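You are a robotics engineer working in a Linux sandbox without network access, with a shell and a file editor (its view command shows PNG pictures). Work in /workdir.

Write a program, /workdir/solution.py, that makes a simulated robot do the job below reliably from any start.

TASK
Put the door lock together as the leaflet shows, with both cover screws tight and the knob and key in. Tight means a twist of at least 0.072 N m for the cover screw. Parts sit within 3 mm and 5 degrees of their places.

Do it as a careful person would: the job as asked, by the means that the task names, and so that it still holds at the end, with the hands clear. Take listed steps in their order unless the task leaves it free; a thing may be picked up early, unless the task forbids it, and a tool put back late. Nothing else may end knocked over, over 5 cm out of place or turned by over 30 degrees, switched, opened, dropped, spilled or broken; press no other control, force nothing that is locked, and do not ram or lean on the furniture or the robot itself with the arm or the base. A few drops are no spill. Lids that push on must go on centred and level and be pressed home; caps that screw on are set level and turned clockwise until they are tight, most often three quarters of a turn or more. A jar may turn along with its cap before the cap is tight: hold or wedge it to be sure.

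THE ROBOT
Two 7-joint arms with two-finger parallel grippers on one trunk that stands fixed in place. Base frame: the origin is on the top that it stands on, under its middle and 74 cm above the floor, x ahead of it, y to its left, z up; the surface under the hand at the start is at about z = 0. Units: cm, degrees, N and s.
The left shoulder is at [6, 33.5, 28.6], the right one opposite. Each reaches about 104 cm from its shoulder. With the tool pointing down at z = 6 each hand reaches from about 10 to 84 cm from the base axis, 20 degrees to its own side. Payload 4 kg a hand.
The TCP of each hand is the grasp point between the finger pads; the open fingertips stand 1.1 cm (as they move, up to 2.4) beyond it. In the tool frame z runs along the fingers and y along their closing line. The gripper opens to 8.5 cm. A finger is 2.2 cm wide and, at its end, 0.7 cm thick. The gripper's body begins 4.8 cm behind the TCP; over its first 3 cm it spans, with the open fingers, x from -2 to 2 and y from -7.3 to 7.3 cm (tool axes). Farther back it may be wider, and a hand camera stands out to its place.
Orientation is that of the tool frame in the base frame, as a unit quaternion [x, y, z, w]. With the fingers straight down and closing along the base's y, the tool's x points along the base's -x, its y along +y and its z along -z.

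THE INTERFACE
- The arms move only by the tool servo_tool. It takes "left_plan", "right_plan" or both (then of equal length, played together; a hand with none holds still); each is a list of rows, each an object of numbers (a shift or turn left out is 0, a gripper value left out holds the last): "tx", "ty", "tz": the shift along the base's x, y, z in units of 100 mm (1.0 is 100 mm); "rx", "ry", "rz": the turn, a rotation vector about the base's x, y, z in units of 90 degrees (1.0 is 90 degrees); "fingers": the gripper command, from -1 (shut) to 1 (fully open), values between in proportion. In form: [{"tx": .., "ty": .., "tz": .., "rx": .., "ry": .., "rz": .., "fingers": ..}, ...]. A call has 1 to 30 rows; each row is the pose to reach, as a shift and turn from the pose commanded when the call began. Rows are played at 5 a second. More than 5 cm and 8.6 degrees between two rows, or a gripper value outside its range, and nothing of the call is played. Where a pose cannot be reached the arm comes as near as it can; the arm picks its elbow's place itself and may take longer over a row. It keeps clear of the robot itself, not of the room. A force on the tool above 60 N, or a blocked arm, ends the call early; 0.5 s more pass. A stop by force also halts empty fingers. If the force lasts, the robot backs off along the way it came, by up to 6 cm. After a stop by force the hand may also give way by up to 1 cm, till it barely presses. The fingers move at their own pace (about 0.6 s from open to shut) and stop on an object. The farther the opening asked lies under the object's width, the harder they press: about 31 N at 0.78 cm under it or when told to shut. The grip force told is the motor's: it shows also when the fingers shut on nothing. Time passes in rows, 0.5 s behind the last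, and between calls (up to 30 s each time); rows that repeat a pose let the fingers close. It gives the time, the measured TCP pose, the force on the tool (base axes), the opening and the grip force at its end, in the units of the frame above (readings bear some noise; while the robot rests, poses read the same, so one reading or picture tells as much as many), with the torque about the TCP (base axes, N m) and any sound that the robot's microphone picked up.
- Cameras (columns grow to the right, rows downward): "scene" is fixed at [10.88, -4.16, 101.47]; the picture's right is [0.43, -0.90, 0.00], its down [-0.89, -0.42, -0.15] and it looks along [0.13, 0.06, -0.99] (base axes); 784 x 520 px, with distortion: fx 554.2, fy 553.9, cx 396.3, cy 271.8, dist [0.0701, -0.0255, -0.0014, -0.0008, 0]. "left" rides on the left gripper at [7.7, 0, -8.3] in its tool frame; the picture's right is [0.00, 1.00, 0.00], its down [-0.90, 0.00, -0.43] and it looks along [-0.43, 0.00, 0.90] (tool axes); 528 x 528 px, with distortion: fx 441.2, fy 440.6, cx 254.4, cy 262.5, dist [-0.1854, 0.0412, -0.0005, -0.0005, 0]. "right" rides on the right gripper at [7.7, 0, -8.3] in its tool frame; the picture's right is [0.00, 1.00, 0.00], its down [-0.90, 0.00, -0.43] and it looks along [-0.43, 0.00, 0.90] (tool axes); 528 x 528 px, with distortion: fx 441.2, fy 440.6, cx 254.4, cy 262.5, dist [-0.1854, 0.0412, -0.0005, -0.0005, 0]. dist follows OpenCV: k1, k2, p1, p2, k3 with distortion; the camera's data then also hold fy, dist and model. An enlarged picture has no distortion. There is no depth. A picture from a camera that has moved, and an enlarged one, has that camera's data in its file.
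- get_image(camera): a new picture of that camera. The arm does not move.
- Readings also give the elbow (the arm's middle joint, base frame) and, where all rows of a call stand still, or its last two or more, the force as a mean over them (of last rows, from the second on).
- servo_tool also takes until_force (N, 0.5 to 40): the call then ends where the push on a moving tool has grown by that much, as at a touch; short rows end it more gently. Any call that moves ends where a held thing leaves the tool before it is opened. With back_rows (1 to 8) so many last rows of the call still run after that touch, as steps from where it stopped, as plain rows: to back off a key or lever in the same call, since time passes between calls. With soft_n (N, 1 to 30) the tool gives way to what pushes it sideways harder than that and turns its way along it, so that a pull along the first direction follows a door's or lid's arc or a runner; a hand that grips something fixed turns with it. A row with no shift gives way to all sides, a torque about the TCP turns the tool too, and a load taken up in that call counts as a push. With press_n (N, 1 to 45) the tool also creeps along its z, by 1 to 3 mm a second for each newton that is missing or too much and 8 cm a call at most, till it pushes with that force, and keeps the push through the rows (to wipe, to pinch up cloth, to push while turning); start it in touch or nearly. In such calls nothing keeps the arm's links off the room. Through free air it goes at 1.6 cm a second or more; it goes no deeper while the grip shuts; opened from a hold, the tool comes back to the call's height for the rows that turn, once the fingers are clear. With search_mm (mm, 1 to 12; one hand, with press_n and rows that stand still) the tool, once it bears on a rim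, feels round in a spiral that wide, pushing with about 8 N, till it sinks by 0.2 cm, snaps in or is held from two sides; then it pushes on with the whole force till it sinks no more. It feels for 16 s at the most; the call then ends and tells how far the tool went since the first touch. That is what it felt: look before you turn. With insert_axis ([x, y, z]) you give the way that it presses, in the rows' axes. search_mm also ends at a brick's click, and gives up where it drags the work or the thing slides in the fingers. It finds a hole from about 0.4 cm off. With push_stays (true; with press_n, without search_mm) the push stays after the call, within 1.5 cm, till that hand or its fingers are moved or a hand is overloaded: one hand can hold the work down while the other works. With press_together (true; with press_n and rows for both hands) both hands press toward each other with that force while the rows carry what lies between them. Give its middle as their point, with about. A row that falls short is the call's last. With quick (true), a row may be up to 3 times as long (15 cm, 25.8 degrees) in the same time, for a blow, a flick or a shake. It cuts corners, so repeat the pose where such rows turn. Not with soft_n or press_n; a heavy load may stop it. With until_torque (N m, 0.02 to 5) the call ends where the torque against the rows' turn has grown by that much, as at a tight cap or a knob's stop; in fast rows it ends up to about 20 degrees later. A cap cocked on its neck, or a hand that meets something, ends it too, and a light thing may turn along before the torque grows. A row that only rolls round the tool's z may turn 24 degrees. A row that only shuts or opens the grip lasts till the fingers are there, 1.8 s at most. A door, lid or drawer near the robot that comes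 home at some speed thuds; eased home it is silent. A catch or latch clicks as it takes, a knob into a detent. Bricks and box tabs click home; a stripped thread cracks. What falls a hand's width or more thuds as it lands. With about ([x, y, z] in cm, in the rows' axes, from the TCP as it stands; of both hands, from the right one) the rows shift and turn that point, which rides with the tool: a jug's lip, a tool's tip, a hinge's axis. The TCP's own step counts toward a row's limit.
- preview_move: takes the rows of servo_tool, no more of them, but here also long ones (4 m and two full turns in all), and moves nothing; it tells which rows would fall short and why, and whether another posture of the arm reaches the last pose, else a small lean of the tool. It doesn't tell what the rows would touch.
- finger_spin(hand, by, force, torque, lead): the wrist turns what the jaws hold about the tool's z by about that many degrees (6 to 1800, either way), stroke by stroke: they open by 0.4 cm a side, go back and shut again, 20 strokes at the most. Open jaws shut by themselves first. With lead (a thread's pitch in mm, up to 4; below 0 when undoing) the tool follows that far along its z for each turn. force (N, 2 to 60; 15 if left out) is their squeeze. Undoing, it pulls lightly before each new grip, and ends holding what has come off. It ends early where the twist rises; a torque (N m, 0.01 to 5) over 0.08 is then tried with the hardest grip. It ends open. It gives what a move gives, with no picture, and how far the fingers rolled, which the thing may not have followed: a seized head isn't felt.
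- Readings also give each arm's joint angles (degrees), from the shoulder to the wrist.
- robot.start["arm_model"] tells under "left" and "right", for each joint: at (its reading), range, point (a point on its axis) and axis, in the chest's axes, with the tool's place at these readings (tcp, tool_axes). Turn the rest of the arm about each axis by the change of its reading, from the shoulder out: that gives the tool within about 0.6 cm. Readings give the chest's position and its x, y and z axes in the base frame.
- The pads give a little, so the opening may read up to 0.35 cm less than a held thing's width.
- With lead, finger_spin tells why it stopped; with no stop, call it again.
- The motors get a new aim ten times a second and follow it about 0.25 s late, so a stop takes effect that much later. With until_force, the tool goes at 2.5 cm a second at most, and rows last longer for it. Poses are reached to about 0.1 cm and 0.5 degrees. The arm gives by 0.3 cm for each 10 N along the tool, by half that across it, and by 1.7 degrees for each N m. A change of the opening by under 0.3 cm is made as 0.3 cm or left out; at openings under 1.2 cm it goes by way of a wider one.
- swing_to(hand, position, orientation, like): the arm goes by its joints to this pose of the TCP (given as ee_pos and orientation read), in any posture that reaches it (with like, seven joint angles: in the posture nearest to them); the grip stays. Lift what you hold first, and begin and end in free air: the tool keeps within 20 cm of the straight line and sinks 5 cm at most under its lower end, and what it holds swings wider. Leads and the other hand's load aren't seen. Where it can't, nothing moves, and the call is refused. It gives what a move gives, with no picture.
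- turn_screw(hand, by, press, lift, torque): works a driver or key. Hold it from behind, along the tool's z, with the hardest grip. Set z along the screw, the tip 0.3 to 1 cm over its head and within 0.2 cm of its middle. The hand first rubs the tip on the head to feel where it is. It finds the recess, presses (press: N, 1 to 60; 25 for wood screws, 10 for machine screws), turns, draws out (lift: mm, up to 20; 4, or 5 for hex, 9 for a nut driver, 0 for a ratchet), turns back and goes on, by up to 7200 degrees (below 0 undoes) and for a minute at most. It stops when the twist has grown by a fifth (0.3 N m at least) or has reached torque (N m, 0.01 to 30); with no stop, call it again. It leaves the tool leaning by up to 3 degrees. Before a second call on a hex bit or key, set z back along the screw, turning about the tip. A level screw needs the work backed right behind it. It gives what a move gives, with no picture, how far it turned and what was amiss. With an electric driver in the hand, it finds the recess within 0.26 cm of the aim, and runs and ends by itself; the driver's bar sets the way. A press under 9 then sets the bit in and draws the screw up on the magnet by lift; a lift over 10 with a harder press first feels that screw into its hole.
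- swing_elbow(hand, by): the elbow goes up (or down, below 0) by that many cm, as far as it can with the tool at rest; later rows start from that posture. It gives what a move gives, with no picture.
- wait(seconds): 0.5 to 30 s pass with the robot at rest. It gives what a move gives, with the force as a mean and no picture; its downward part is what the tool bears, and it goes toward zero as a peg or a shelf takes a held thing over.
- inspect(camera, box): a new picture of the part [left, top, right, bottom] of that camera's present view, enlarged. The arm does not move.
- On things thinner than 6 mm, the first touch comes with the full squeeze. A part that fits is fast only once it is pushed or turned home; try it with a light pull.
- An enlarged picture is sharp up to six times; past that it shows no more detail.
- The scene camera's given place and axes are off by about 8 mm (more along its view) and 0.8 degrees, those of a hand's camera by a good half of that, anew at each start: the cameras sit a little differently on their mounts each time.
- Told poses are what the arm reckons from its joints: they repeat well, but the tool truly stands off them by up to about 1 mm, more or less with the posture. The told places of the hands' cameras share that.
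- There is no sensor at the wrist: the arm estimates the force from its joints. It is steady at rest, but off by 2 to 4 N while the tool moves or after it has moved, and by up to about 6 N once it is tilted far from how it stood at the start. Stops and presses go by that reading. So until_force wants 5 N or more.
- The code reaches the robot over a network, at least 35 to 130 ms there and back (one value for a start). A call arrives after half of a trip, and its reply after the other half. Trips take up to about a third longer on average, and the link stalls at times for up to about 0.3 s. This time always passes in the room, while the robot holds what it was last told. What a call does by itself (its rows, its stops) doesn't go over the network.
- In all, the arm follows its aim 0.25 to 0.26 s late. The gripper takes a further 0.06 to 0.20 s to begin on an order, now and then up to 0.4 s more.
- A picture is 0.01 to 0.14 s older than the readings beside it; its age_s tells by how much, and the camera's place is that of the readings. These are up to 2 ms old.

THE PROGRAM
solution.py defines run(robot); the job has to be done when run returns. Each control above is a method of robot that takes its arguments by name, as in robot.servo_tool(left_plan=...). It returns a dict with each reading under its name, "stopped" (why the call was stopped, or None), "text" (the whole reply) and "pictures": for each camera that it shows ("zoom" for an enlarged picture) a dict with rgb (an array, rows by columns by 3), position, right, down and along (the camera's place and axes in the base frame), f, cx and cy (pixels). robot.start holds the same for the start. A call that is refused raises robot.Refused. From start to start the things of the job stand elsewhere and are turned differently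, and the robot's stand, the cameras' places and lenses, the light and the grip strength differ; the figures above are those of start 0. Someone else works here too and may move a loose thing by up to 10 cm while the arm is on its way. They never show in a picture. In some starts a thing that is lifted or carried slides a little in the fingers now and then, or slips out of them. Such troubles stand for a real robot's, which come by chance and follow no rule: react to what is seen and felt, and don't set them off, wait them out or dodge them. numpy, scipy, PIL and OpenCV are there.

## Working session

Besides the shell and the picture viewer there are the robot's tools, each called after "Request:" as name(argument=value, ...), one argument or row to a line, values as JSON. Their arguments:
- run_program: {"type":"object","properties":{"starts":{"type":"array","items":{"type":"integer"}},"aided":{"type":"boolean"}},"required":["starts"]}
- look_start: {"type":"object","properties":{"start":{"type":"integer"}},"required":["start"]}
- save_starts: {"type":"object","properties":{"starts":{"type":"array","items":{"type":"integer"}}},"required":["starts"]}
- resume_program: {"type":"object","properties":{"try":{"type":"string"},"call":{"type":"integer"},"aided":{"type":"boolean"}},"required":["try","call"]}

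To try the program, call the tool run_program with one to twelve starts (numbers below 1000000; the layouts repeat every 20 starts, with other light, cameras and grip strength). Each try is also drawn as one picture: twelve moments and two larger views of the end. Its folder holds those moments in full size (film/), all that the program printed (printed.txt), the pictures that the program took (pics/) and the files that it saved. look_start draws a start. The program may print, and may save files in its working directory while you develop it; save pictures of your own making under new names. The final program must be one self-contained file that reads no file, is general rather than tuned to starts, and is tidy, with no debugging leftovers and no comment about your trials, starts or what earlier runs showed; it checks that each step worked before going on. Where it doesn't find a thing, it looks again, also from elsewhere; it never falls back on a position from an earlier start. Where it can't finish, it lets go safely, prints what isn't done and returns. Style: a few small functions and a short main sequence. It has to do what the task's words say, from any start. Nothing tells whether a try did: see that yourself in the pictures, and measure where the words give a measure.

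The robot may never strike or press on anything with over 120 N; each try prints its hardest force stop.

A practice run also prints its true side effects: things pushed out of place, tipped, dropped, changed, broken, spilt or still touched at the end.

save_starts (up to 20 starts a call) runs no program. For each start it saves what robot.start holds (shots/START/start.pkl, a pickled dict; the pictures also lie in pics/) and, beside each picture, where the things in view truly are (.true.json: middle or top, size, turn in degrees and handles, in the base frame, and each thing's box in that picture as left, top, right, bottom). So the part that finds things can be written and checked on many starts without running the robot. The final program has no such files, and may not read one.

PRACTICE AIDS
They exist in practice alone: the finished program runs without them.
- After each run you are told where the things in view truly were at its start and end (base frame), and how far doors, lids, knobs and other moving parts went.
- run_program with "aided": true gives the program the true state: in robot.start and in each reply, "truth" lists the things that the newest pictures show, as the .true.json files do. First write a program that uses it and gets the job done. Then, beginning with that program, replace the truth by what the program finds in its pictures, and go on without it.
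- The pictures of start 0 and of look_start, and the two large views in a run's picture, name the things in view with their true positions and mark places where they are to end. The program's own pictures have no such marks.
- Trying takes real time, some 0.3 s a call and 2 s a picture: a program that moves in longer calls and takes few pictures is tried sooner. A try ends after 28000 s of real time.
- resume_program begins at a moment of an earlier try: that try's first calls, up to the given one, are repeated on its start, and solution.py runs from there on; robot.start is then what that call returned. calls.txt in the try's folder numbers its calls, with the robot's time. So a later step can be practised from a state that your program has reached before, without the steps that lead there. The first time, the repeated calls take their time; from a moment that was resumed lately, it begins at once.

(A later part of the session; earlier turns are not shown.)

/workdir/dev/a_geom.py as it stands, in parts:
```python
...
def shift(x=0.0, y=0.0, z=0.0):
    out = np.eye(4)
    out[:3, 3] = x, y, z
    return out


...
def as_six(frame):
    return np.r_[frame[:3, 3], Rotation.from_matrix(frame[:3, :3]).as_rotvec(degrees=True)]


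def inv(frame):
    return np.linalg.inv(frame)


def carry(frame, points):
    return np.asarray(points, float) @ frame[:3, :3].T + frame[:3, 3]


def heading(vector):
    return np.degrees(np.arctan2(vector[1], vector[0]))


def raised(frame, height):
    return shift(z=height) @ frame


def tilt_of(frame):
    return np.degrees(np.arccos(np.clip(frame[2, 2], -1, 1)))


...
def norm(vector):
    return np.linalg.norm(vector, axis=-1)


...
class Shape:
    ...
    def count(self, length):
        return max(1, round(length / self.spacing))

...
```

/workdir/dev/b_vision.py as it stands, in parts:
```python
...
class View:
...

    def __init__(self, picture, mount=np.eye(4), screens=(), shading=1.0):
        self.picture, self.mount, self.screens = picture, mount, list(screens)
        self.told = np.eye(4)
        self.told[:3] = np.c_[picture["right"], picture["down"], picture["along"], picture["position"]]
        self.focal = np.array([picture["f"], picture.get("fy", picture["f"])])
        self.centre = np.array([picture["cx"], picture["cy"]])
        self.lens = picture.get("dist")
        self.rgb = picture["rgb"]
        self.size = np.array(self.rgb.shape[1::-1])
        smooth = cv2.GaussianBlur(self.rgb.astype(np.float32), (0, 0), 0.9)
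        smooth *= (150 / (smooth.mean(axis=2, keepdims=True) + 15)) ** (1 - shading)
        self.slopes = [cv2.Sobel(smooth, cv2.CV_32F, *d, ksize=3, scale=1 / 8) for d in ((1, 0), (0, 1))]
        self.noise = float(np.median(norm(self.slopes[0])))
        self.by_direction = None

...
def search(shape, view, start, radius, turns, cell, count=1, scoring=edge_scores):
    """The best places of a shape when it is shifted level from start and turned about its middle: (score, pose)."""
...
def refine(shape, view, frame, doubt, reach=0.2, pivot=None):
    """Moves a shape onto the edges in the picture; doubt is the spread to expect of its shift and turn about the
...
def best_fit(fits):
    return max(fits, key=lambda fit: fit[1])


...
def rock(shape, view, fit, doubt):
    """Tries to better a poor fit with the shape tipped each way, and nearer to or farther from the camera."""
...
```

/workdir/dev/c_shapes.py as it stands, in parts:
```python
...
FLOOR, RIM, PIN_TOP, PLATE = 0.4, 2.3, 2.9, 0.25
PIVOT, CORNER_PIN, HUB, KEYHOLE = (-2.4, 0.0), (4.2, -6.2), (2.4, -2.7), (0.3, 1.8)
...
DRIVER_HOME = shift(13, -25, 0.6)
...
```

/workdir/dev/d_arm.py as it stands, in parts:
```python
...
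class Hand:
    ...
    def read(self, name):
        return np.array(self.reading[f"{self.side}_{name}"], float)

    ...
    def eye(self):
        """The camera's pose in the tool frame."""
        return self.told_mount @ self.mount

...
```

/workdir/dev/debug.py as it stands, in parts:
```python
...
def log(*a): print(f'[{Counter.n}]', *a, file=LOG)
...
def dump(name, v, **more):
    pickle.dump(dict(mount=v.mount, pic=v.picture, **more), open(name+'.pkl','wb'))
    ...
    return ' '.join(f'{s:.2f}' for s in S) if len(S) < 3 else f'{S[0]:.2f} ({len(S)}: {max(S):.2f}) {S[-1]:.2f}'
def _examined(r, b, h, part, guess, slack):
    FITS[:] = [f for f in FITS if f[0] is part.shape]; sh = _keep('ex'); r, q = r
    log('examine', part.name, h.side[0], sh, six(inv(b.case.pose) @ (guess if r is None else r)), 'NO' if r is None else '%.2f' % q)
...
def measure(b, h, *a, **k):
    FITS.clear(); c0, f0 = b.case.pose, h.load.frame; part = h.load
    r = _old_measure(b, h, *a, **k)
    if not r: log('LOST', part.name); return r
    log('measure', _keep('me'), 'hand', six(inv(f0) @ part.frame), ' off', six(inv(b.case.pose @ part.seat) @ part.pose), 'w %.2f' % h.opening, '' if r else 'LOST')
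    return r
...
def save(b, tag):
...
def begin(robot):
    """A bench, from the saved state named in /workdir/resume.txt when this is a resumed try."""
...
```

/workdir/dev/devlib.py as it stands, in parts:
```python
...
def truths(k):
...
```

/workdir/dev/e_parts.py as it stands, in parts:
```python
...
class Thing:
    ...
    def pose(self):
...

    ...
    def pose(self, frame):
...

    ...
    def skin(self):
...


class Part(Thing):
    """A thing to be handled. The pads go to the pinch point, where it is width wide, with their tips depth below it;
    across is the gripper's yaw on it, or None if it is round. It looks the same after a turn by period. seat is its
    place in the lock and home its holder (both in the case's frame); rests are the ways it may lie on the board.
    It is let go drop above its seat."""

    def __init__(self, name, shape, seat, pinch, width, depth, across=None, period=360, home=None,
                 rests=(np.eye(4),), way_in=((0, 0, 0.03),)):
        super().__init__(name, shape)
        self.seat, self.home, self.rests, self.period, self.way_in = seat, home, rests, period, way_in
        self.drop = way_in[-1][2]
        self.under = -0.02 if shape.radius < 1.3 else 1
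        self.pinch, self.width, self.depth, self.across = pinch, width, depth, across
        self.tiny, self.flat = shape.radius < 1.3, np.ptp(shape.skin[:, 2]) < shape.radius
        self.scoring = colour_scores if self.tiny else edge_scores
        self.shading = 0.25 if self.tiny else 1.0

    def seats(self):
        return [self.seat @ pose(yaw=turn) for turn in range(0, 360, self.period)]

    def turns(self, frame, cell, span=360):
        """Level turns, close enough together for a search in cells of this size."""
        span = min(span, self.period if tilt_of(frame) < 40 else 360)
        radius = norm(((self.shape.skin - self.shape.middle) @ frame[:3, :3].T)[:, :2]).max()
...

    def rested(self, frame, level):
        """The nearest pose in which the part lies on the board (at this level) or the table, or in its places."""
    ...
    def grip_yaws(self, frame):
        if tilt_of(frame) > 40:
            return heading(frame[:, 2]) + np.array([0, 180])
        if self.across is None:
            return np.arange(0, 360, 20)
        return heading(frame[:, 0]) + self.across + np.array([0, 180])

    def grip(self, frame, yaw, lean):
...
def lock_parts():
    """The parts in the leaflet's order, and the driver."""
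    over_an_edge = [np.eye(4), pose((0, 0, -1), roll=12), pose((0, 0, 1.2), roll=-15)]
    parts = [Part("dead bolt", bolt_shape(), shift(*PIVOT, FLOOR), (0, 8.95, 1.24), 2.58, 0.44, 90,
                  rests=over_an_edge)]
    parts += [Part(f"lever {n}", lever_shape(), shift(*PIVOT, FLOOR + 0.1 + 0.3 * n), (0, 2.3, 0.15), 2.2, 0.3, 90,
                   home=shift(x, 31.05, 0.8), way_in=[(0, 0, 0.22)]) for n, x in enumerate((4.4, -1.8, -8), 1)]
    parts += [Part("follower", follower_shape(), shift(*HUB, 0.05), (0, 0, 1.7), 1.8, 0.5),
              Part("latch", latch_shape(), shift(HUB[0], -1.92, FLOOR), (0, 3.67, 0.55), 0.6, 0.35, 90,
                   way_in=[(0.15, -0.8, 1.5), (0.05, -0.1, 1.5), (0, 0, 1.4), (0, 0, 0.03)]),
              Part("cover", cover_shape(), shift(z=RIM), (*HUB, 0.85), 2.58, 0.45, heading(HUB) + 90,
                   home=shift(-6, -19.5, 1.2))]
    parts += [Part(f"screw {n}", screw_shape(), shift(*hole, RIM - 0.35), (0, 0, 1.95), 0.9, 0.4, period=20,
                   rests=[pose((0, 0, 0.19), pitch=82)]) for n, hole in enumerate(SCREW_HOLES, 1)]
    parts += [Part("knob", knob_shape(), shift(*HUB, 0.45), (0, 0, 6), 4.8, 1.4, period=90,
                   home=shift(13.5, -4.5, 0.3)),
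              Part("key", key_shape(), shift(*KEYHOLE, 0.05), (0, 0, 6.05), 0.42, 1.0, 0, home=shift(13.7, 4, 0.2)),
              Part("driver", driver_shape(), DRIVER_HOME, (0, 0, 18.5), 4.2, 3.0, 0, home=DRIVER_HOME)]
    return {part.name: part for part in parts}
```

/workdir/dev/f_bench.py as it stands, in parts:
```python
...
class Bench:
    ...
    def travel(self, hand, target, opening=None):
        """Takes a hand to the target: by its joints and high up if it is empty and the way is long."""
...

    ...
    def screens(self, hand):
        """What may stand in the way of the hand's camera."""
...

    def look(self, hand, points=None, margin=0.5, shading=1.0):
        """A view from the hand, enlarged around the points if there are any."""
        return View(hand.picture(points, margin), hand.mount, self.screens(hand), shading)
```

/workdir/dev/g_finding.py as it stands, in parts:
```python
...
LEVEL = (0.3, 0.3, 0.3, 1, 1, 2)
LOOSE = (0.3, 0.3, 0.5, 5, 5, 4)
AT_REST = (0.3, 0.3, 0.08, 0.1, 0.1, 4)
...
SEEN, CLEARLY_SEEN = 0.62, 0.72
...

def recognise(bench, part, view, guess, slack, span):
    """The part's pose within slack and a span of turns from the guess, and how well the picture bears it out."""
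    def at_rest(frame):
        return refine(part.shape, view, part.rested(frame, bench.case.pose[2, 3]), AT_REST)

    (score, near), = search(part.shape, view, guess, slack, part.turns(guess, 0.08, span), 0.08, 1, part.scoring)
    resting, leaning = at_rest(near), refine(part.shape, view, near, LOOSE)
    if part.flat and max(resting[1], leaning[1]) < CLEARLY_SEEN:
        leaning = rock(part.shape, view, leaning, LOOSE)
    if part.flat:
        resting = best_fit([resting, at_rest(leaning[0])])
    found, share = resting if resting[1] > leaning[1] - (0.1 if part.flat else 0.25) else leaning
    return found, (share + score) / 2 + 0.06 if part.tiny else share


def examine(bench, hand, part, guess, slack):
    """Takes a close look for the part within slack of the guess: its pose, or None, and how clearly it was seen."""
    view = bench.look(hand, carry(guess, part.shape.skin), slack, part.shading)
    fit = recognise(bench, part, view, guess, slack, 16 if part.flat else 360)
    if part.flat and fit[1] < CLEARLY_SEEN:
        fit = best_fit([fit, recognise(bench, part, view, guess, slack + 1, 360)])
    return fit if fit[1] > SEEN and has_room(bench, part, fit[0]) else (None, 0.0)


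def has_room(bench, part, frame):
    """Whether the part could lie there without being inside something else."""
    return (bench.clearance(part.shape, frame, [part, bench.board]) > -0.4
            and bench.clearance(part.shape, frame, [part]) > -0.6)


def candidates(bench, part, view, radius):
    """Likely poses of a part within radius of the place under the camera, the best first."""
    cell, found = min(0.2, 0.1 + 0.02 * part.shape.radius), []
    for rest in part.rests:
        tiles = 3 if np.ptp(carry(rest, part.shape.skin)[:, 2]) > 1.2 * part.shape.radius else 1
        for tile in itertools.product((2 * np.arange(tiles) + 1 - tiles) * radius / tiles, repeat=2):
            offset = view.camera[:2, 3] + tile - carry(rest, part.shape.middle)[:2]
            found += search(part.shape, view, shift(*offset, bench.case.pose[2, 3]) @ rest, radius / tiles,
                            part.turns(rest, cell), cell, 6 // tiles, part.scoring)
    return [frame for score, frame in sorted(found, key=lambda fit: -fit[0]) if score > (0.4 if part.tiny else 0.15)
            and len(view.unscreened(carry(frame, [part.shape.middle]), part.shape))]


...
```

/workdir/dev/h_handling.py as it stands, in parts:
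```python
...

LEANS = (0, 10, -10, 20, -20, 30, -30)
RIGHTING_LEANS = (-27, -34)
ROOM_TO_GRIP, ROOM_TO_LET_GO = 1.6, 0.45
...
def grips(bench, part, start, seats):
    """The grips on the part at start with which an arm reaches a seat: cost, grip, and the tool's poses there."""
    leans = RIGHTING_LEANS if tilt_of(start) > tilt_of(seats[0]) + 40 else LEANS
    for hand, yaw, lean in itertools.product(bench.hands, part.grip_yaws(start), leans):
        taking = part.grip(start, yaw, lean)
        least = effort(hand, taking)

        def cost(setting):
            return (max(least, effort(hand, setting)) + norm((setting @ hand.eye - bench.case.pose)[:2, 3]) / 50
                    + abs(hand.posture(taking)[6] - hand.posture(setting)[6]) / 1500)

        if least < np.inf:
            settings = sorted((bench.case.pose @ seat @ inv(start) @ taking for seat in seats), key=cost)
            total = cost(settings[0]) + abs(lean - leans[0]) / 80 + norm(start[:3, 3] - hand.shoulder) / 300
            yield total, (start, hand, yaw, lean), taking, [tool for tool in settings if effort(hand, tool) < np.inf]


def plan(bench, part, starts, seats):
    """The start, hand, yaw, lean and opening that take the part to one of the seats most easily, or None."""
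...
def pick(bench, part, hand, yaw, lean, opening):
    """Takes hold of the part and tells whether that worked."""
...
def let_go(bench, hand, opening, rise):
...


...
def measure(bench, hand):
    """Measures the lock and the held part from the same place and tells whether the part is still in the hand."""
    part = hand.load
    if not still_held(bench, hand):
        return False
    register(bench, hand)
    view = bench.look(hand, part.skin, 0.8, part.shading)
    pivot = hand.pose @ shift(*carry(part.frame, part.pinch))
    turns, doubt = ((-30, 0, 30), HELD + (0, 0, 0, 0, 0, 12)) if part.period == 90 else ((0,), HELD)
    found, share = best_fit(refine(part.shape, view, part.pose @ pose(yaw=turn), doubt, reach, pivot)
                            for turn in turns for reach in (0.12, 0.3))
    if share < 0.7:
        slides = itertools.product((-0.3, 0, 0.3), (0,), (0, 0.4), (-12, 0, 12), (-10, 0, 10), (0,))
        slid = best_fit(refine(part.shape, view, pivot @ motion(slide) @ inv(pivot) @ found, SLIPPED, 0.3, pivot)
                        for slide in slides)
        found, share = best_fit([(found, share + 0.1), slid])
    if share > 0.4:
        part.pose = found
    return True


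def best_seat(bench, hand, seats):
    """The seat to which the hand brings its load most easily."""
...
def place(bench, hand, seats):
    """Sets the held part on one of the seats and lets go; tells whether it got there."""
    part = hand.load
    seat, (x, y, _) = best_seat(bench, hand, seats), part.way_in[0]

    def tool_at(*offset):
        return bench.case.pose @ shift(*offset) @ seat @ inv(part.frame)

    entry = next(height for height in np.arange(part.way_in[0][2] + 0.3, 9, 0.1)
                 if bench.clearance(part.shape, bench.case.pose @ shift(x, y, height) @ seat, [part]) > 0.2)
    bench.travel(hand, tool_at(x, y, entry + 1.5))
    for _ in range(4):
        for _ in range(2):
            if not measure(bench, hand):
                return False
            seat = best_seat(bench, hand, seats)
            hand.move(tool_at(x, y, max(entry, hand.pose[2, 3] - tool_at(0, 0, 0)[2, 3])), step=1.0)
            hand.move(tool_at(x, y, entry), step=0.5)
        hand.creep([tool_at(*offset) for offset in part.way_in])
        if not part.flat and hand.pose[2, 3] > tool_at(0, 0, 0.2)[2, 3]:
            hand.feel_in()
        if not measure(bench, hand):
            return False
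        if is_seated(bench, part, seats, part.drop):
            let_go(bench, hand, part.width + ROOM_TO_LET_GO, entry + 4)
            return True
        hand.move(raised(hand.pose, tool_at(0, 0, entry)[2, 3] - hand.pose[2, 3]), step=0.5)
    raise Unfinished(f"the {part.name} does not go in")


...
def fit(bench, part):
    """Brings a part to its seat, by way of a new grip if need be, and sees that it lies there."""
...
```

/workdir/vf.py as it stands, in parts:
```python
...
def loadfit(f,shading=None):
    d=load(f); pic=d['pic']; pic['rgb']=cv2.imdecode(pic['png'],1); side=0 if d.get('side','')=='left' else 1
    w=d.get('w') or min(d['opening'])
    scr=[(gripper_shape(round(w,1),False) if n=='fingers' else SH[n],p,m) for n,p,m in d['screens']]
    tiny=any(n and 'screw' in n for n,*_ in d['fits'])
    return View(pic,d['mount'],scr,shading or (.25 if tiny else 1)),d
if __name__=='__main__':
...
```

View /workdir/tmp/m.png

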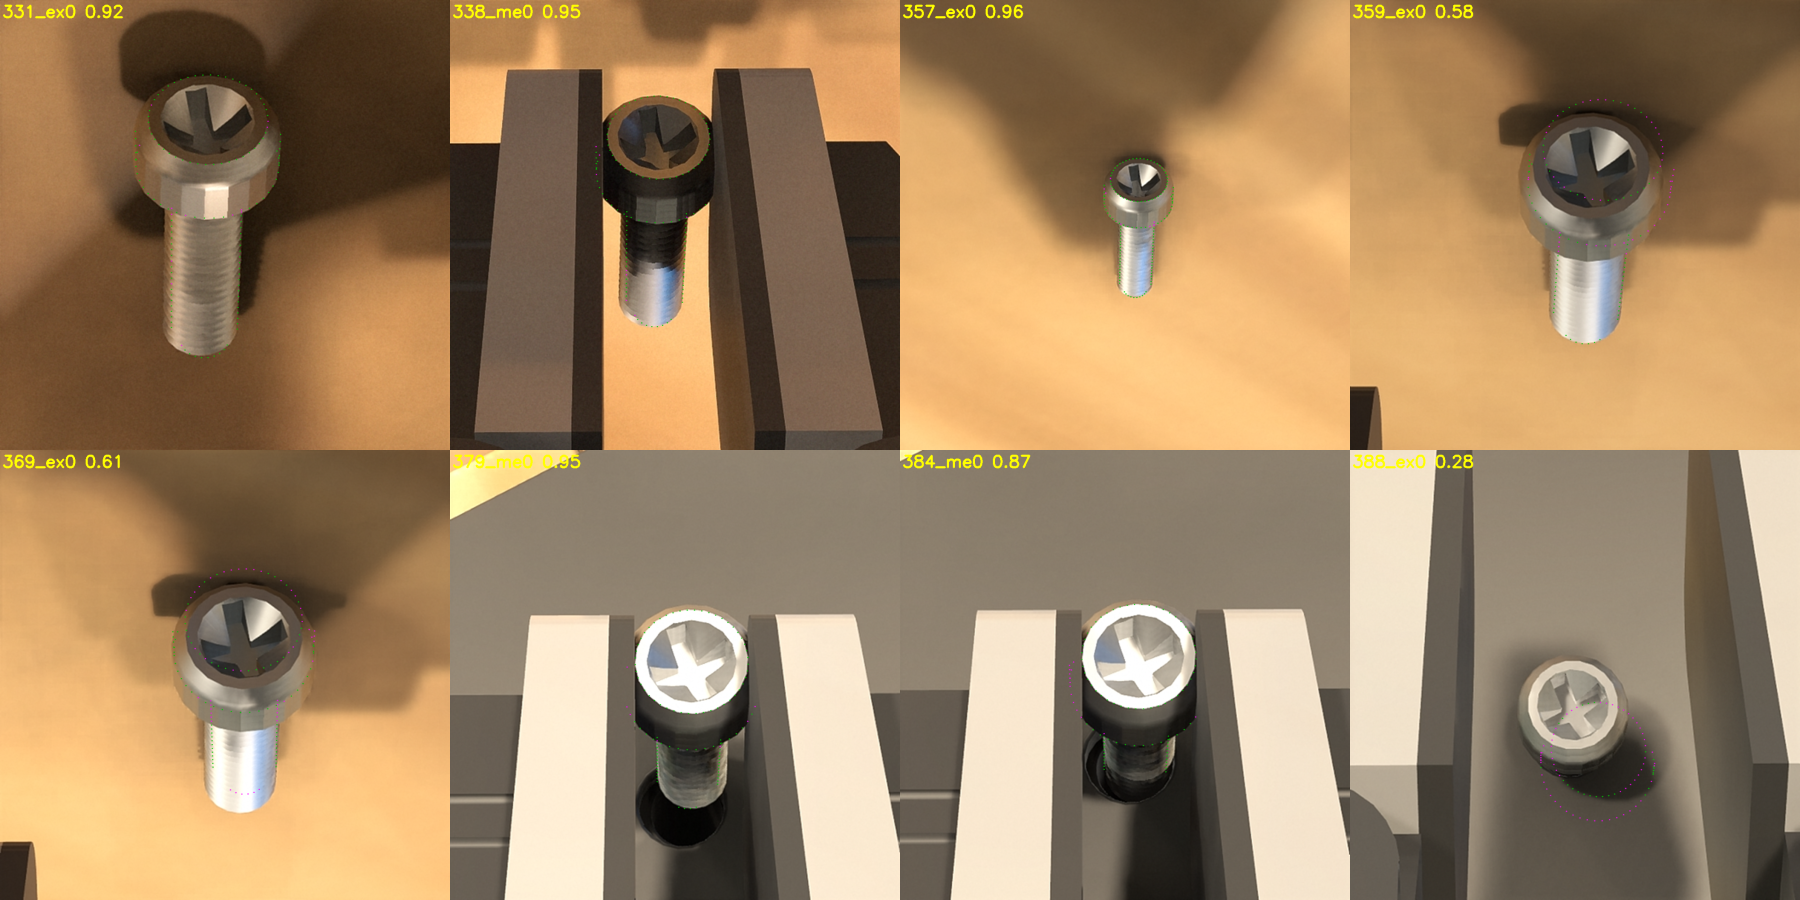

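```bash
cd /workdir && cat > dev/t14.py <<'EOF'
import sys; sys.argv=sys.argv[:1]+sys.argv[1:]
exec(open('/workdir/vf.py').read().split("if __name__")[0])
import time
P=lock_parts()['screw 1']
def six(F): return ' '.join(f'{v:.2f}' for v in as_six(F)[:3]) + ' h%.0f t%.0f'%(heading(F[:,2]),tilt_of(F))
for f in sorted(glob.glob('runs/017_start6/fits/*_ex0.pkl'))+[f for r in ('013_start6','013_start2') for f in sorted(glob.glob(f'runs/{r}/fits/0*_ex0.pkl'))]:
    v,d=loadfit(f)
    if 'screw' not in d['fits'][0][0]: continue
    case=d['case']; near=d['fits'][0][1]; old=max(s for *_,s in d['fits'])
    near=P.rested(near,case[2,3]) if tilt_of(near)>40 else case@shift(0,4.5,1.2)
    t=time.time(); out=[]
    for sh in (.25,.6,1):
        v,d=loadfit(f,sh)
        fine=search(P.shape,v,near,0.4,np.linspace(-6,6,5),0.03,1)[0][1]
        F,s=refine(P.shape,v,fine,AT_REST,0.08); out.append(s)
    print(f[5:-8],'old %.2f new'%old,np.round(out,2),six(inv(case)@F),round(time.time()-t,1))
EOF
python3 dev/t14.py
```

```text
017_start6/fits/329 old 0.87 new [0.91 0.9  0.89] 13.71 -16.95 0.22 h38 t82 0.3
017_start6/fits/331 old 0.92 new [0.92 0.94 0.95] 13.76 -16.97 0.29 h39 t82 0.3
017_start6/fits/351 old 0.86 new [0.86 0.89 0.89] -4.03 22.04 0.28 h38 t82 0.3
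017_start6/fits/357 old 0.96 new [0.95 0.95 0.96] -3.92 21.99 0.18 h39 t82 0.2
017_start6/fits/359 old 0.58 new [0.9  0.92 0.91] -3.83 22.06 0.27 h38 t82 0.3
017_start6/fits/364 old 0.71 new [0.67 0.71 0.68] -3.99 22.06 0.20 h36 t82 0.3
017_start6/fits/367 old 0.64 new [0.95 0.96 0.91] -3.94 22.00 0.20 h38 t82 0.2
017_start6/fits/369 old 0.61 new [0.91 0.9  0.91] -3.82 22.04 0.27 h38 t82 0.3
017_start6/fits/388 old 0.28 new [0.98 1.   1.  ] 0.02 4.55 1.24 h-2 t0 0.2
017_start6/fits/420 old 0.26 new [0.29 0.33 0.33] 13.82 7.66 0.21 h-8 t82 0.3
017_start6/fits/430 old 0.18 new [0.2  0.21 0.23] 12.61 -58.79 0.18 h-120 t82 0.2
013_start6/fits/052 old 0.37 new [0.29 0.33 0.22] -5.37 -5.42 0.19 h-86 t82 0.2
013_start6/fits/053 old 0.38 new [0.22 0.18 0.11] -5.41 -5.34 0.19 h-85 t82 0.2
013_start6/fits/057 old 0.74 new [0.74 0.77 0.77] 13.65 -17.07 0.20 h39 t82 0.2
013_start6/fits/063 old 0.19 new [0.14 0.14 0.16] 3.00 1.37 0.19 h91 t82 0.2
013_start6/fits/069 old 0.24 new [0.4  0.41 0.38] 3.78 3.44 0.20 h-179 t82 0.2
013_start6/fits/070 old 0.51 new [0.55 0.6  0.62] 4.34 -17.06 0.19 h-90 t82 0.2
013_start6/fits/076 old 0.15 new [0.44 0.42 0.38] 2.17 4.53 0.19 h-111 t82 0.2
013_start6/fits/077 old 0.13 new [0.42 0.41 0.43] 3.69 4.52 0.19 h-112 t82 0.2
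013_start6/fits/081 old 0.32 new [0.34 0.17 0.11] 1.53 3.22 0.19 h4 t82 0.2
013_start6/fits/086 old 0.18 new [0.29 0.27 0.25] 12.31 25.48 0.19 h148 t82 0.2
013_start6/fits/092 old 0.20 new [0.17 0.21 0.23] 12.90 -58.35 0.19 h-114 t82 0.2
013_start2/fits/047 old 0.69 new [0.69 0.73 0.75] 12.69 -10.36 0.21 h0 t82 0.3
013_start2/fits/048 old 0.50 new [0.52 0.46 0.46] 17.71 3.06 0.19 h-176 t82 0.3
013_start2/fits/061 old 0.40 new [0.39 0.39 0.39] 6.13 -14.45 0.19 h-177 t82 0.2
013_start2/fits/067 old 0.21 new [0.22 0.19 0.18] 3.23 1.12 0.19 h91 t82 0.2
013_start2/fits/068 old 0.19 new [0.46 0.48 0.2 ] 0.56 3.40 0.19 h128 t82 0.2
013_start2/fits/074 old 0.31 new [0.19 0.18 0.24] 0.99 3.31 0.19 h1 t82 0.2
013_start2/fits/075 old 0.48 new [0.58 0.46 0.46] 0.72 6.13 0.19 h-118 t82 0.2
013_start2/fits/080 old 0.20 new [0.3  0.32 0.33] 2.09 1.07 0.19 h108 t82 0.2
013_start2/fits/081 old 0.37 new [0.42 0.42 0.48] 13.31 19.45 0.19 h91 t82 0.2
013_start2/fits/094 old 0.23 new [0.2  0.22 0.2 ] 21.08 -63.91 0.19 h58 t82 0.2
```

```bash
cd /workdir && python3 - <<'EOF'
exec(open('/workdir/dev/devlib.py').read())
for k in range(20):
    T=truths(k)
    print(k,[ (t['centre'],{a:b for a,b in t.items() if a not in('name','centre','size','yaw','box','foot_top_z','tilt')}) for t in T if 'way bar' in t['name']],[t['centre'] for t in T if t['name'] in('lock case','electric cross screwdriver','door knob')])
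print([t for t in truths(0) if 'way bar' in t['name'] or 'electric' in t['name']])
EOF
```

```text
0 [([46.4, -31.5, 11.8], {'moves': 'slides', 'axis': [-1.0, 0.0, -0.01], 'now': 0.5, 'shut_open': [-0.5, 0.5]})] [[47.5, -11.0, 5.1], [46.9, -31.5, 16.9]]
1 [([41.4, -31.5, 11.8], {'moves': 'slides', 'axis': [-1.0, 0.0, -0.01], 'now': 0.5, 'shut_open': [-0.5, 0.5]})] [[42.5, -11.0, 5.1], [41.9, -31.5, 16.9]]
2 [([46.4, -26.5, 11.8], {'moves': 'slides', 'axis': [-1.0, 0.0, -0.01], 'now': 0.5, 'shut_open': [-0.5, 0.5]})] [[36.8, 14.1, 4.8], [46.9, -26.5, 16.9], [34.0, -1.5, 2.5]]
3 [([46.4, -31.5, 11.8], {'moves': 'slides', 'axis': [-1.0, 0.0, -0.01], 'now': 0.5, 'shut_open': [-0.5, 0.5]})] [[44.8, -14.9, 4.8], [46.9, -31.5, 16.9], [34.0, -6.5, 2.5]]
4 [([41.4, -36.5, 11.8], {'moves': 'slides', 'axis': [-1.0, 0.0, -0.01], 'now': 0.5, 'shut_open': [-0.5, 0.5]})] [[42.5, -16.0, 5.1], [41.9, -36.5, 16.9]]
5 [([46.4, -31.5, 11.8], {'moves': 'slides', 'axis': [-1.0, 0.0, -0.01], 'now': 0.5, 'shut_open': [-0.5, 0.5]})] [[49.0, -18.8, 4.8], [46.9, -31.5, 16.9]]
6 [([46.4, -31.5, 11.8], {'moves': 'slides', 'axis': [-1.0, 0.0, -0.01], 'now': 0.5, 'shut_open': [-0.5, 0.5]})] [[45.5, -15.6, 4.8], [46.9, -31.5, 16.9], [34.0, -6.5, 2.5]]
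7 [([46.4, -31.5, 11.8], {'moves': 'slides', 'axis': [-1.0, 0.0, -0.01], 'now': 0.5, 'shut_open': [-0.5, 0.5]})] [[46.9, -21.2, 4.8], [46.9, -31.5, 16.9]]
8 [([41.4, -31.5, 11.8], {'moves': 'slides', 'axis': [-1.0, 0.0, -0.01], 'now': 0.5, 'shut_open': [-0.5, 0.5]})] [[41.6, 7.0, 4.8], [41.9, -31.5, 16.9]]
9 [([41.4, -21.5, 11.8], {'moves': 'slides', 'axis': [-1.0, 0.0, -0.01], 'now': 0.5, 'shut_open': [-0.5, 0.5]})] [[44.3, -6.8, 4.8], [41.9, -21.5, 16.9], [29.0, 3.5, 2.5]]
10 [([46.4, -36.5, 11.8], {'moves': 'slides', 'axis': [-1.0, 0.0, -0.01], 'now': 0.5, 'shut_open': [-0.5, 0.5]})] [[45.0, -26.6, 4.8], [46.9, -36.5, 16.9]]
11 [([46.4, -26.5, 11.8], {'moves': 'slides', 'axis': [-1.0, 0.0, -0.01], 'now': 0.5, 'shut_open': [-0.5, 0.5]})] [[47.5, -6.0, 5.1], [46.9, -26.5, 16.9], [34.0, -1.5, 2.5]]
12 [([46.4, -41.5, 11.8], {'moves': 'slides', 'axis': [-1.0, 0.0, -0.01], 'now': 0.5, 'shut_open': [-0.5, 0.5]})] [[46.4, -27.7, 4.8], [46.9, -41.5, 16.9]]
13 [([41.4, -26.5, 11.8], {'moves': 'slides', 'axis': [-1.0, 0.0, -0.01], 'now': 0.5, 'shut_open': [-0.5, 0.5]})] [[40.9, -10.3, 4.8], [41.9, -26.5, 16.9]]
14 [([46.4, -41.5, 11.8], {'moves': 'slides', 'axis': [-1.0, 0.0, -0.01], 'now': 0.5, 'shut_open': [-0.5, 0.5]})] [[46.7, -25.8, 4.8], [46.9, -41.5, 16.9]]
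15 [([46.4, -31.5, 11.8], {'moves': 'slides', 'axis': [-1.0, 0.0, -0.01], 'now': 0.5, 'shut_open': [-0.5, 0.5]})] [[49.5, -19.7, 4.8], [46.9, -31.5, 16.9], [34.0, -6.5, 2.5]]
16 [([41.4, -31.5, 11.8], {'moves': 'slides', 'axis': [-1.0, 0.0, -0.01], 'now': 0.5, 'shut_open': [-0.5, 0.5]})] [[44.4, -20.6, 4.8], [41.9, -31.5, 16.9]]
17 [([46.4, -36.5, 11.8], {'moves': 'slides', 'axis': [-1.0, 0.0, -0.01], 'now': 0.5, 'shut_open': [-0.5, 0.5]})] [[49.5, -21.3, 4.8], [46.9, -36.5, 16.9]]
18 [([46.4, -31.5, 11.8], {'moves': 'slides', 'axis': [-1.0, 0.0, -0.01], 'now': 0.5, 'shut_open': [-0.5, 0.5]})] [[47.1, 5.6, 4.8], [46.9, -31.5, 16.9]]
19 [([41.4, -26.5, 11.8], {'moves': 'slides', 'axis': [-1.0, 0.0, -0.01], 'now': 0.5, 'shut_open': [-0.5, 0.5]})] [[40.5, -14.3, 4.8], [41.9, -26.5, 16.9], [29.0, -1.5, 2.5]]
[{'name': 'electric cross screwdriver', 'centre': [46.9, -31.5, 16.9], 'size': [4.2, 4.2, 13.4], 'yaw': -90.0, 'tilt': 0, 'foot_top_z': [10.2, 23.6]}, {'name': 'way bar (green end pushed in: it drives in; red: o', 'centre': [46.4, -31.5, 11.8], 'moves': 'slides', 'axis': [-1.0, 0.0, -0.01], 'now': 0.5, 'shut_open': [-0.5, 0.5]}, {'name': 'electric cross screwdriver shaft', 'centre': [47.0, -31.5, 6.5], 'moves': 'turns', 'axis': [-0.01, 0.0, 1.0], 'pivot': [47.0, -31.5, 1.6], 'now': -0.0, 'shut_open': [0.0, 360.0]}]
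```

```bash
cd /workdir && python3 - <<'EOF'
def sub(f, a, b, n=1):
    s=open(f).read(); assert s.count(a)>=1, (f,a); open(f,'w').write(s.replace(a,b) if n==0 else s.replace(a,b,n))
# no shading
sub('dev/b_vision.py',', screens=(), shading=1.0):',', screens=()):')
sub('dev/b_vision.py','        smooth *= (150 / (smooth.mean(axis=2, keepdims=True) + 15)) ** (1 - shading)\n','')
sub('dev/f_bench.py',', margin=0.5, shading=1.0):',', margin=0.5):'); sub('dev/f_bench.py','self.screens(hand), shading)','self.screens(hand))')
sub('dev/g_finding.py',', slack, part.shading)',', slack)'); sub('dev/h_handling.py','0.8, part.shading)','0.8)')
sub('vf.py',",shading or (.25 if tiny else 1))",")")
# parts
s=open('dev/e_parts.py').read()
a=s.index('class Part(Thing)'); b=s.index('    def seats(self)')
s=s[:a]+'''class Part(Thing):
    """A thing to be handled. The pads go to the pinch point, where it is width wide, with their tips depth below it,
    at one of the yaws and leans. It looks the same after a turn by period. seat is its place in the lock and home its
    holder (both in the case's frame); rests are the ways it may lie on the board. way_in lists the offsets from the
    seat that it goes through; it is let go at the last."""

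    def __init__(self, name, shape, seat, pinch, width, depth, yaws=range(0, 360, 20), period=360, home=None,
                 leans=(0, 10, -10, 20, -20, 30, -30), rests=(np.eye(4),), way_in=((0, 0, 0.03),)):
        super().__init__(name, shape)
        self.seat, self.home, self.rests, self.period, self.way_in = seat, home, rests, period, way_in
        self.pinch, self.width, self.depth, self.yaws, self.leans = pinch, width, depth, np.array(yaws), leans
        self.drop = way_in[-1][2]
        self.tiny, self.flat = shape.radius < 1.3, np.ptp(shape.skin[:, 2]) < shape.radius
        self.under = -0.02 if self.tiny else 1

'''+s[b:]
s=s.replace('''        if self.across is None:
            return np.arange(0, 360, 20)
        return heading(frame[:, 0]) + self.across + np.array([0, 180])
''','''        return heading(frame[:, 0]) + self.yaws
''')
s=s.replace('2.58, 0.44, 90,','2.58, 0.44, across,').replace('2.2, 0.3, 90,','2.2, 0.3, across,').replace('0.6, 0.35, 90,','0.6, 0.35, across,').replace('heading(HUB) + 90,','heading(HUB) + across,')
s=s.replace('0.42, 1.0, 0, home','0.42, 1.0, (0, 180), home').replace('4.2, 3.0, 0, home=DRIVER_HOME','4.2, 3.0, [180], home=DRIVER_HOME, leans=[0]')
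s=s.replace('    over_an_edge =','    across = np.array([90, 270])\n    over_an_edge =')
s=s.replace('shift(*hole, RIM - 0.35), (0, 0, 1.95), 0.9, 0.4, period=20,\n                   rests=[pose((0, 0, 0.19), pitch=82)])','shift(*hole, 1.2), (0, 0, 1.95), 0.9, 0.4, period=20,\n                   rests=[pose((0, 0, 0.19), pitch=82)], way_in=[(0, 0, 0.8)])')
open('dev/e_parts.py','w').write(s)
sub('dev/h_handling.py','LEANS = (0, 10, -10, 20, -20, 30, -30)\n','')
sub('dev/h_handling.py','+ 40 else LEANS','+ 40 else part.leans')
sub('dev/h_handling.py','''            let_go(bench, hand, part.width + ROOM_TO_LET_GO, entry + 4)
''','''            let_go(bench, hand, part.width + ROOM_TO_LET_GO, entry + 4)
            part.frame = seat
''')
sub('dev/h_handling.py','hand.pose[2, 3] > tool_at(0, 0, 0.2)[2, 3]','hand.pose[2, 3] > tool_at(0, 0, part.drop + 0.25)[2, 3]')
s=open('dev/g_finding.py').read()
a=s.index('def recognise('); b=s.index('def examine(')
s=s[:a]+'''def recognise(bench, part, view, guess, slack, span):
    """The part's pose within slack and a span of turns from the guess, and how well the picture bears it out."""
    def at_rest(frame):
        return refine(part.shape, view, part.rested(frame, bench.case.pose[2, 3]), AT_REST)

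    by_colour = part.tiny and tilt_of(guess) > 40
    (score, near), = search(part.shape, view, guess, slack, part.turns(guess, 0.08, span), 0.08, 1,
                            colour_scores if by_colour else edge_scores)
    if part.tiny:
        (_, near), = search(part.shape, view, near, 0.4, range(-6, 7, 3), 0.03)
        found, share = refine(part.shape, view, near, AT_REST if by_colour else LEVEL, 0.08)
        return found, max(share - 0.1, (share + score) / 2 + 0.03) if by_colour else share
    resting, leaning = at_rest(near), refine(part.shape, view, near, LOOSE)
    if part.flat and max(resting[1], leaning[1]) < CLEARLY_SEEN:
        leaning = rock(part.shape, view, leaning, LOOSE)
    if part.flat:
        resting = best_fit([resting, at_rest(leaning[0])])
    return resting if resting[1] > leaning[1] - (0.1 if part.flat else 0.25) else leaning


'''+s[b:]
s=s.replace('''    """Whether the part could lie there without being inside something else."""
''','''    """Whether the part could lie there: in its seat or holder, or else without being inside something."""
    if any(norm((bench.case.pose @ place - frame)[:3, 3]) < 0.7 for place in (part.seat, part.home)
           if place is not None):
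        return True
''').replace('6 // tiles, part.scoring)','6 // tiles, colour_scores if part.tiny else edge_scores)')
open('dev/g_finding.py','w').write(s)
EOF
cat > dev/exp9.py <<'EOF'

def run(robot):
    b, done = begin(robot)
    b.landmark = b.parts['cover']
    s, d = b.parts['screw 1'], b.parts['driver']
    s.frame = shift(0.02, 4.55, 1.24)
    b.parts['screw 2'].pose = b.case.pose @ pose((17.7, 5.9, 0), -73) @ shift(-1.1) @ s.rests[0]
    try:
        fit(b, b.parts['screw 2']); save(b, 'screw2')
    except Unfinished as e: log('unfinished', e)
    seats = [pose((0, 4.5, 4.2), yaw) for yaw in range(0, 360, 20)]
    grip = plan(b, d, [d.pose], seats); h = grip[1]
    if pick(b, d, *grip[1:]):
        save(b, 'driver')
        seat = best_seat(b, h, seats)
        b.travel(h, raised(b.case.pose @ seat @ inv(d.frame), 3))
        measure(b, h)
        dump('tip', b.look(h, carry(d.pose, [(0, 0, 0), (0, 0, 3)]), 1.0), F=d.pose, case=b.case.pose, tool=h.pose)
        dump('all', b.look(h), F=d.pose, case=b.case.pose, tool=h.pose)
        save(b, 'over')
EOF
./build.sh debug.py exp9.py; echo /workdir/runs/016_start6/state_cover.pkl > resume.txt; sed -n 383,388p runs/017_start6/calls.txt
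```

```text
1356 ../solution.py
383 600.8 s get_image
384 601.0 s inspect
385 602.3 s servo_tool
386 603.9 s servo_tool
387 604.0 s get_image
388 604.3 s inspect
```

Request:
resume_program(
  try="017_start6",
  call=386,
  aided=true,
)

```text
start 6: the program ran to its end; ended at 782 s after 63 calls; force stops 0; side effects: none; picture: runs/018_start6/film.png
truly, at the start (base frame, cm): dead bolt middle [21.5, 12.3, 1.9], turned 177.0 degrees; lock lever middle [26.0, 26.2, 2.0], turned -90.0 degrees; lock lever middle [32.2, 26.2, 2.0], turned -90.0 degrees; lock lever middle [38.4, 26.2, 2.0], turned -90.0 degrees; latch follower middle [38.6, 17.0, 2.2], turned -39.0 degrees; spring latch middle [47.2, 14.2, 1.9], turned -73.0 degrees; lock cover middle [28.0, -26.0, 2.9], turned -90.0 degrees; door knob middle [45.5, -15.6, 4.8], turned -5.0 degrees; door key middle [47.7, -2.5, 4.8], turned -90.0 degrees; cover screw middle [48.5, -22.8, 1.3], turned -79.0 degrees; cover screw middle [51.7, -0.6, 1.3], turned 41.0 degrees; electric cross screwdriver middle [46.9, -31.5, 16.9], turned -90.0 degrees; way bar (green end pushed in: it drives in; red: o middle [46.4, -31.5, 11.8], slid to 0.5 (shut -0.5, open 0.5); lock leaflet middle [63.7, -6.5, 13.3], turned -90.0 degrees; lock work board middle [36.5, -6.5, 2.3], turned -90.0 degrees; lock case middle [34.0, -6.5, 2.5], turned -90.0 degrees
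truly, at the end (base frame, cm): dead bolt middle [31.6, -2.5, 2.3], turned -90.0 degrees; latch follower middle [36.4, -9.3, 2.3], turned -90.0 degrees; spring latch middle [36.4, -4.2, 2.3], turned -90.0 degrees; lock cover middle [33.9, -6.5, 4.0], turned -90.0 degrees; door knob middle [45.5, -15.6, 4.8], turned -5.0 degrees; door key middle [47.7, -2.5, 4.8], turned -90.0 degrees; cover screw middle [33.9, -2.0, 3.3], turned -93.0 degrees; cover screw middle [51.7, -0.6, 1.3], turned 41.0 degrees; electric cross screwdriver middle [46.9, -31.5, 16.9], turned -90.0 degrees; way bar (green end pushed in: it drives in; red: o middle [46.4, -31.5, 11.8], slid to 0.5 (shut -0.5, open 0.5); electric cross screwdriver shaft middle [47.0, -31.5, 6.5], turned to -0.0 degrees (shut 0.0, open 360.0); tool block middle [47.0, -31.5, 4.5], turned -90.0 degrees; cross screwdriver middle [34.0, -41.5, 2.5], turned 0.0 degrees; lock leaflet middle [63.7, -6.5, 13.3], turned -90.0 degrees; lock work board middle [36.5, -6.5, 2.3], turned -90.0 degrees; lock case middle [34.0, -6.5, 2.5], turned -90.0 degrees
truly, parts that move: way bar (green end pushed in: it drives in; red: o slides from -5 (shut) to 5 (open) mm: 5 at the start, 5 to 5 on the way, 5 at the end; electric cross screwdriver shaft turns from 0 (shut) to 360 (open) degrees: -0 at the start, -0 to -0 on the way, -0 at the end
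```

```bash
cd /workdir && cut -c1-250 runs/018_start6/log.txt
```

```text
[324] PLAN screw 2 none
[324] PLAN screw 2 -4.00 22.00 0.19 | 81.8 49.4 -94.1 left [ 62.5 -27.    2.5]
[324] PLAN screw 2 17.38 6.95 0.19 | 51.7 69.9 -59.5 right [-72.7 -30.    1.6]
[330] examine screw 2 r 0.33 17.38 6.95 0.19 | 51.7 69.9 -59.5 NO
[330] pick False w [1.31, 1.68]
[356] examine screw 2 r 0.47 3.97 -16.91 0.19 | 67.5 60.6 -77.5 NO
[364] examine screw 2 r 0.24 13.63 7.76 0.21 | 8.6 81.6 -9.9 NO
[374] examine screw 2 r 0.24 12.78 -58.47 0.18 | 83.3 48.0 -95.7 NO
[374] unfinished the screw 2 was not found
[374] PLAN driver 13.00 -25.00 0.60 | -0.0 0.0 0.0 right [180.    0.    5.8]
[377] examine driver r 0.85 0.84 12.98 -24.93 0.72 | -0.2 0.0 179.8 0.85
[381] examine driver r 0.95 0.91 12.99 -24.89 0.67 | -0.3 0.1 179.7 0.95
[384] creep 7.05 True left [-0.03  0.01 -0.02] F [0.1 0.9 1.8]
[387] pick False w [1.31, 5.79]
```

```bash
cd /workdir && F=runs/018_start6/fits; python3 vf.py 3 600 $F/330_ex0.pkl $F/377_ex0.pkl $F/381_ex0.pkl; tail -8 runs/018_start6/calls.txt; ls runs/018_start6 runs/018_start6/film
```

```text
442 769.2 s servo_tool
443 769.4 s inspect
444 770.6 s servo_tool
445 775.6 s servo_tool
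446 777.7 s servo_tool
447 779.3 s servo_tool
448 780.3 s servo_tool
449 782.3 s servo_tool
runs/018_start6:
calls.txt
film
film.png
fits
log.txt
pics
printed.txt
solution.py

runs/018_start6/film:
00_494s.png
01_522s.png
02_550s.png
03_550s.png
04_582s.png
05_619s.png
06_655s.png
07_694s.png
08_731s.png
09_731s.png
10_771s.png
11_782s.png
```

View /workdir/tmp/m.png

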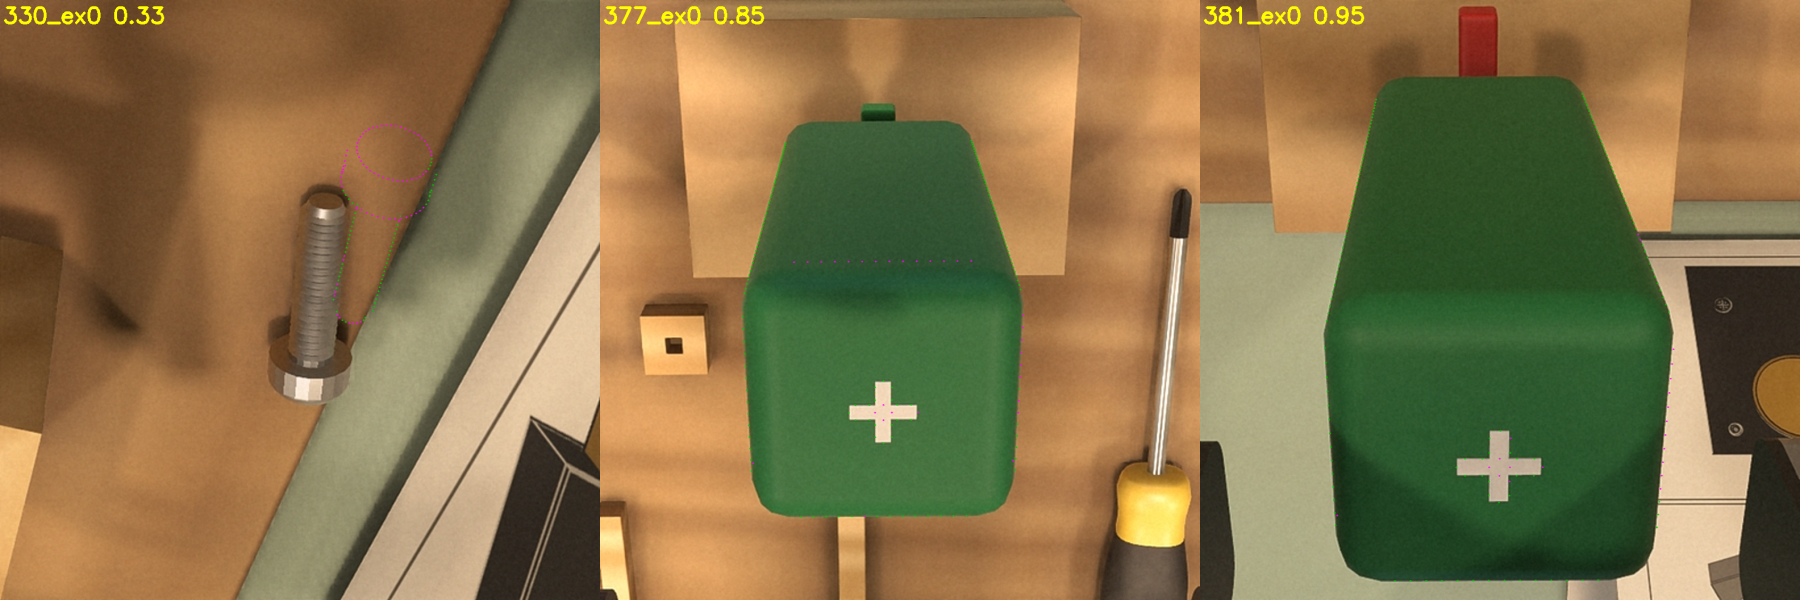

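```bash
cd /workdir && cat dev/t8.py; ls runs/009_start29/s?.pkl runs/009_start32/s?.pkl; ls runs/013_start6/pics | head -50 | tr '\n' ' '; cat runs/013_start6/pics/$(ls runs/013_start6/pics | grep json | sed -n 20p)
```

```text
exec(open('/workdir/dev/devlib.py').read())
import time
names={'dead bolt':'dead bolt','latch':'spring latch','follower':'latch follower','knob':'door knob','screw 1':'cover screw','screw 2':'cover screw'}
for run in sys.argv[1:]:
    k=int(run.split('start')[1]); T=truths(k); b=Bench(FakeRobot(k))
    for n in range(4):
        e=Emu(run,n); h=b.hands[n<2]
        if n==0: b.lay_out(e.case); b.parts['knob'].frame=None
        h.mount=e.d['mount']; tool=e.view.told@inv(h.told_mount); h.reading={**h.reading,f'{h.side}_ee_pos':tool[:3,3],f'{h.side}_orientation':Rotation.from_matrix(tool[:3,:3]).as_quat()}
        h.picture=lambda points=None,margin=0: e.d['pic'] if points is None else e.zoom(points,margin).picture
        for name,tn in names.items():
            part=b.parts[name]
            tr=[np.array(x['centre']) for x in T if x['name']==tn]
            if part.frame is not None: continue
            t=time.time(); v=View(e.d['pic'],h.mount,b.screens(h)); o=[]
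            _s=search; sc={}
            def search(*a):
                r=_s(*a); sc.update({id(F):s for s,F in r}); return r
            C=candidates(b,part,v,24); search=_s; tt=time.time()-t
            _r=refine; last=[]
            def refine(*a):
                r=_r(*a); last.append(r[1]); return r
            for F in C[:4]:
                last.clear(); R=examine(b,h,part,F,.8); ok=has_room(b,part,R); part.pose=R if ok else None; d=min(norm(carry(F,part.shape.middle)[:2]-x[:2]) for x in tr)
                o.append(f"{'*' if d<1.3 else ''}{sc[id(F)]:.2f}:{last[0]:.2f}/{max(last):.2f}")
                if ok: o.append(str(min(((part.middle-x).round(2) for x in tr),key=norm))+f' {tilt_of(part.pose):.0f}'); break
            refine=_r
            print(k,n,name,sum(bool(v.shows(v.pixels(x),15)) for x in tr),' '.join(o),round(tt,1),round(time.time()-t-tt,1))
runs/009_start29/s0.pkl
runs/009_start29/s1.pkl
runs/009_start29/s2.pkl
runs/009_start29/s3.pkl
runs/009_start32/s0.pkl
runs/009_start32/s1.pkl
runs/009_start32/s2.pkl
runs/009_start32/s3.pkl
000_left.json 000_left.png 000_right.json 000_right.png 000_scene.json 000_scene.png 009_left.json 009_left.png 012_left.json 012_left.png 014_left.json 014_left.png 017_left.json 017_left.png 019_left.json 019_left.png 022_left.json 022_left.png 029_right.json 029_right.png 031_right.json 031_right.png 034_right.json 034_right.png 036_right.json 036_right.png 039_right.json 039_right.png 044_zoom.json 044_zoom.png 049_left.json 049_left.png 050_zoom.json 050_zoom.png 052_zoom.json 052_zoom.png 053_zoom.json 053_zoom.png 054_zoom.json 054_zoom.png 055_zoom.json 055_zoom.png 057_zoom.json 057_zoom.png 060_left.json 060_left.png 065_right.json 065_right.png 066_zoom.json 066_zoom.png {"position": [33.06, 7.64, 42.61], "right":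 [-1.0, -0.0032, -0.0004], "down": [-0.0032, 1.0, 0.004], "along": [0.0003, 0.004, -1.0], "f": 1353.0, "cx": 807.3, "cy": 323.5, "age_s": 0.031}
```

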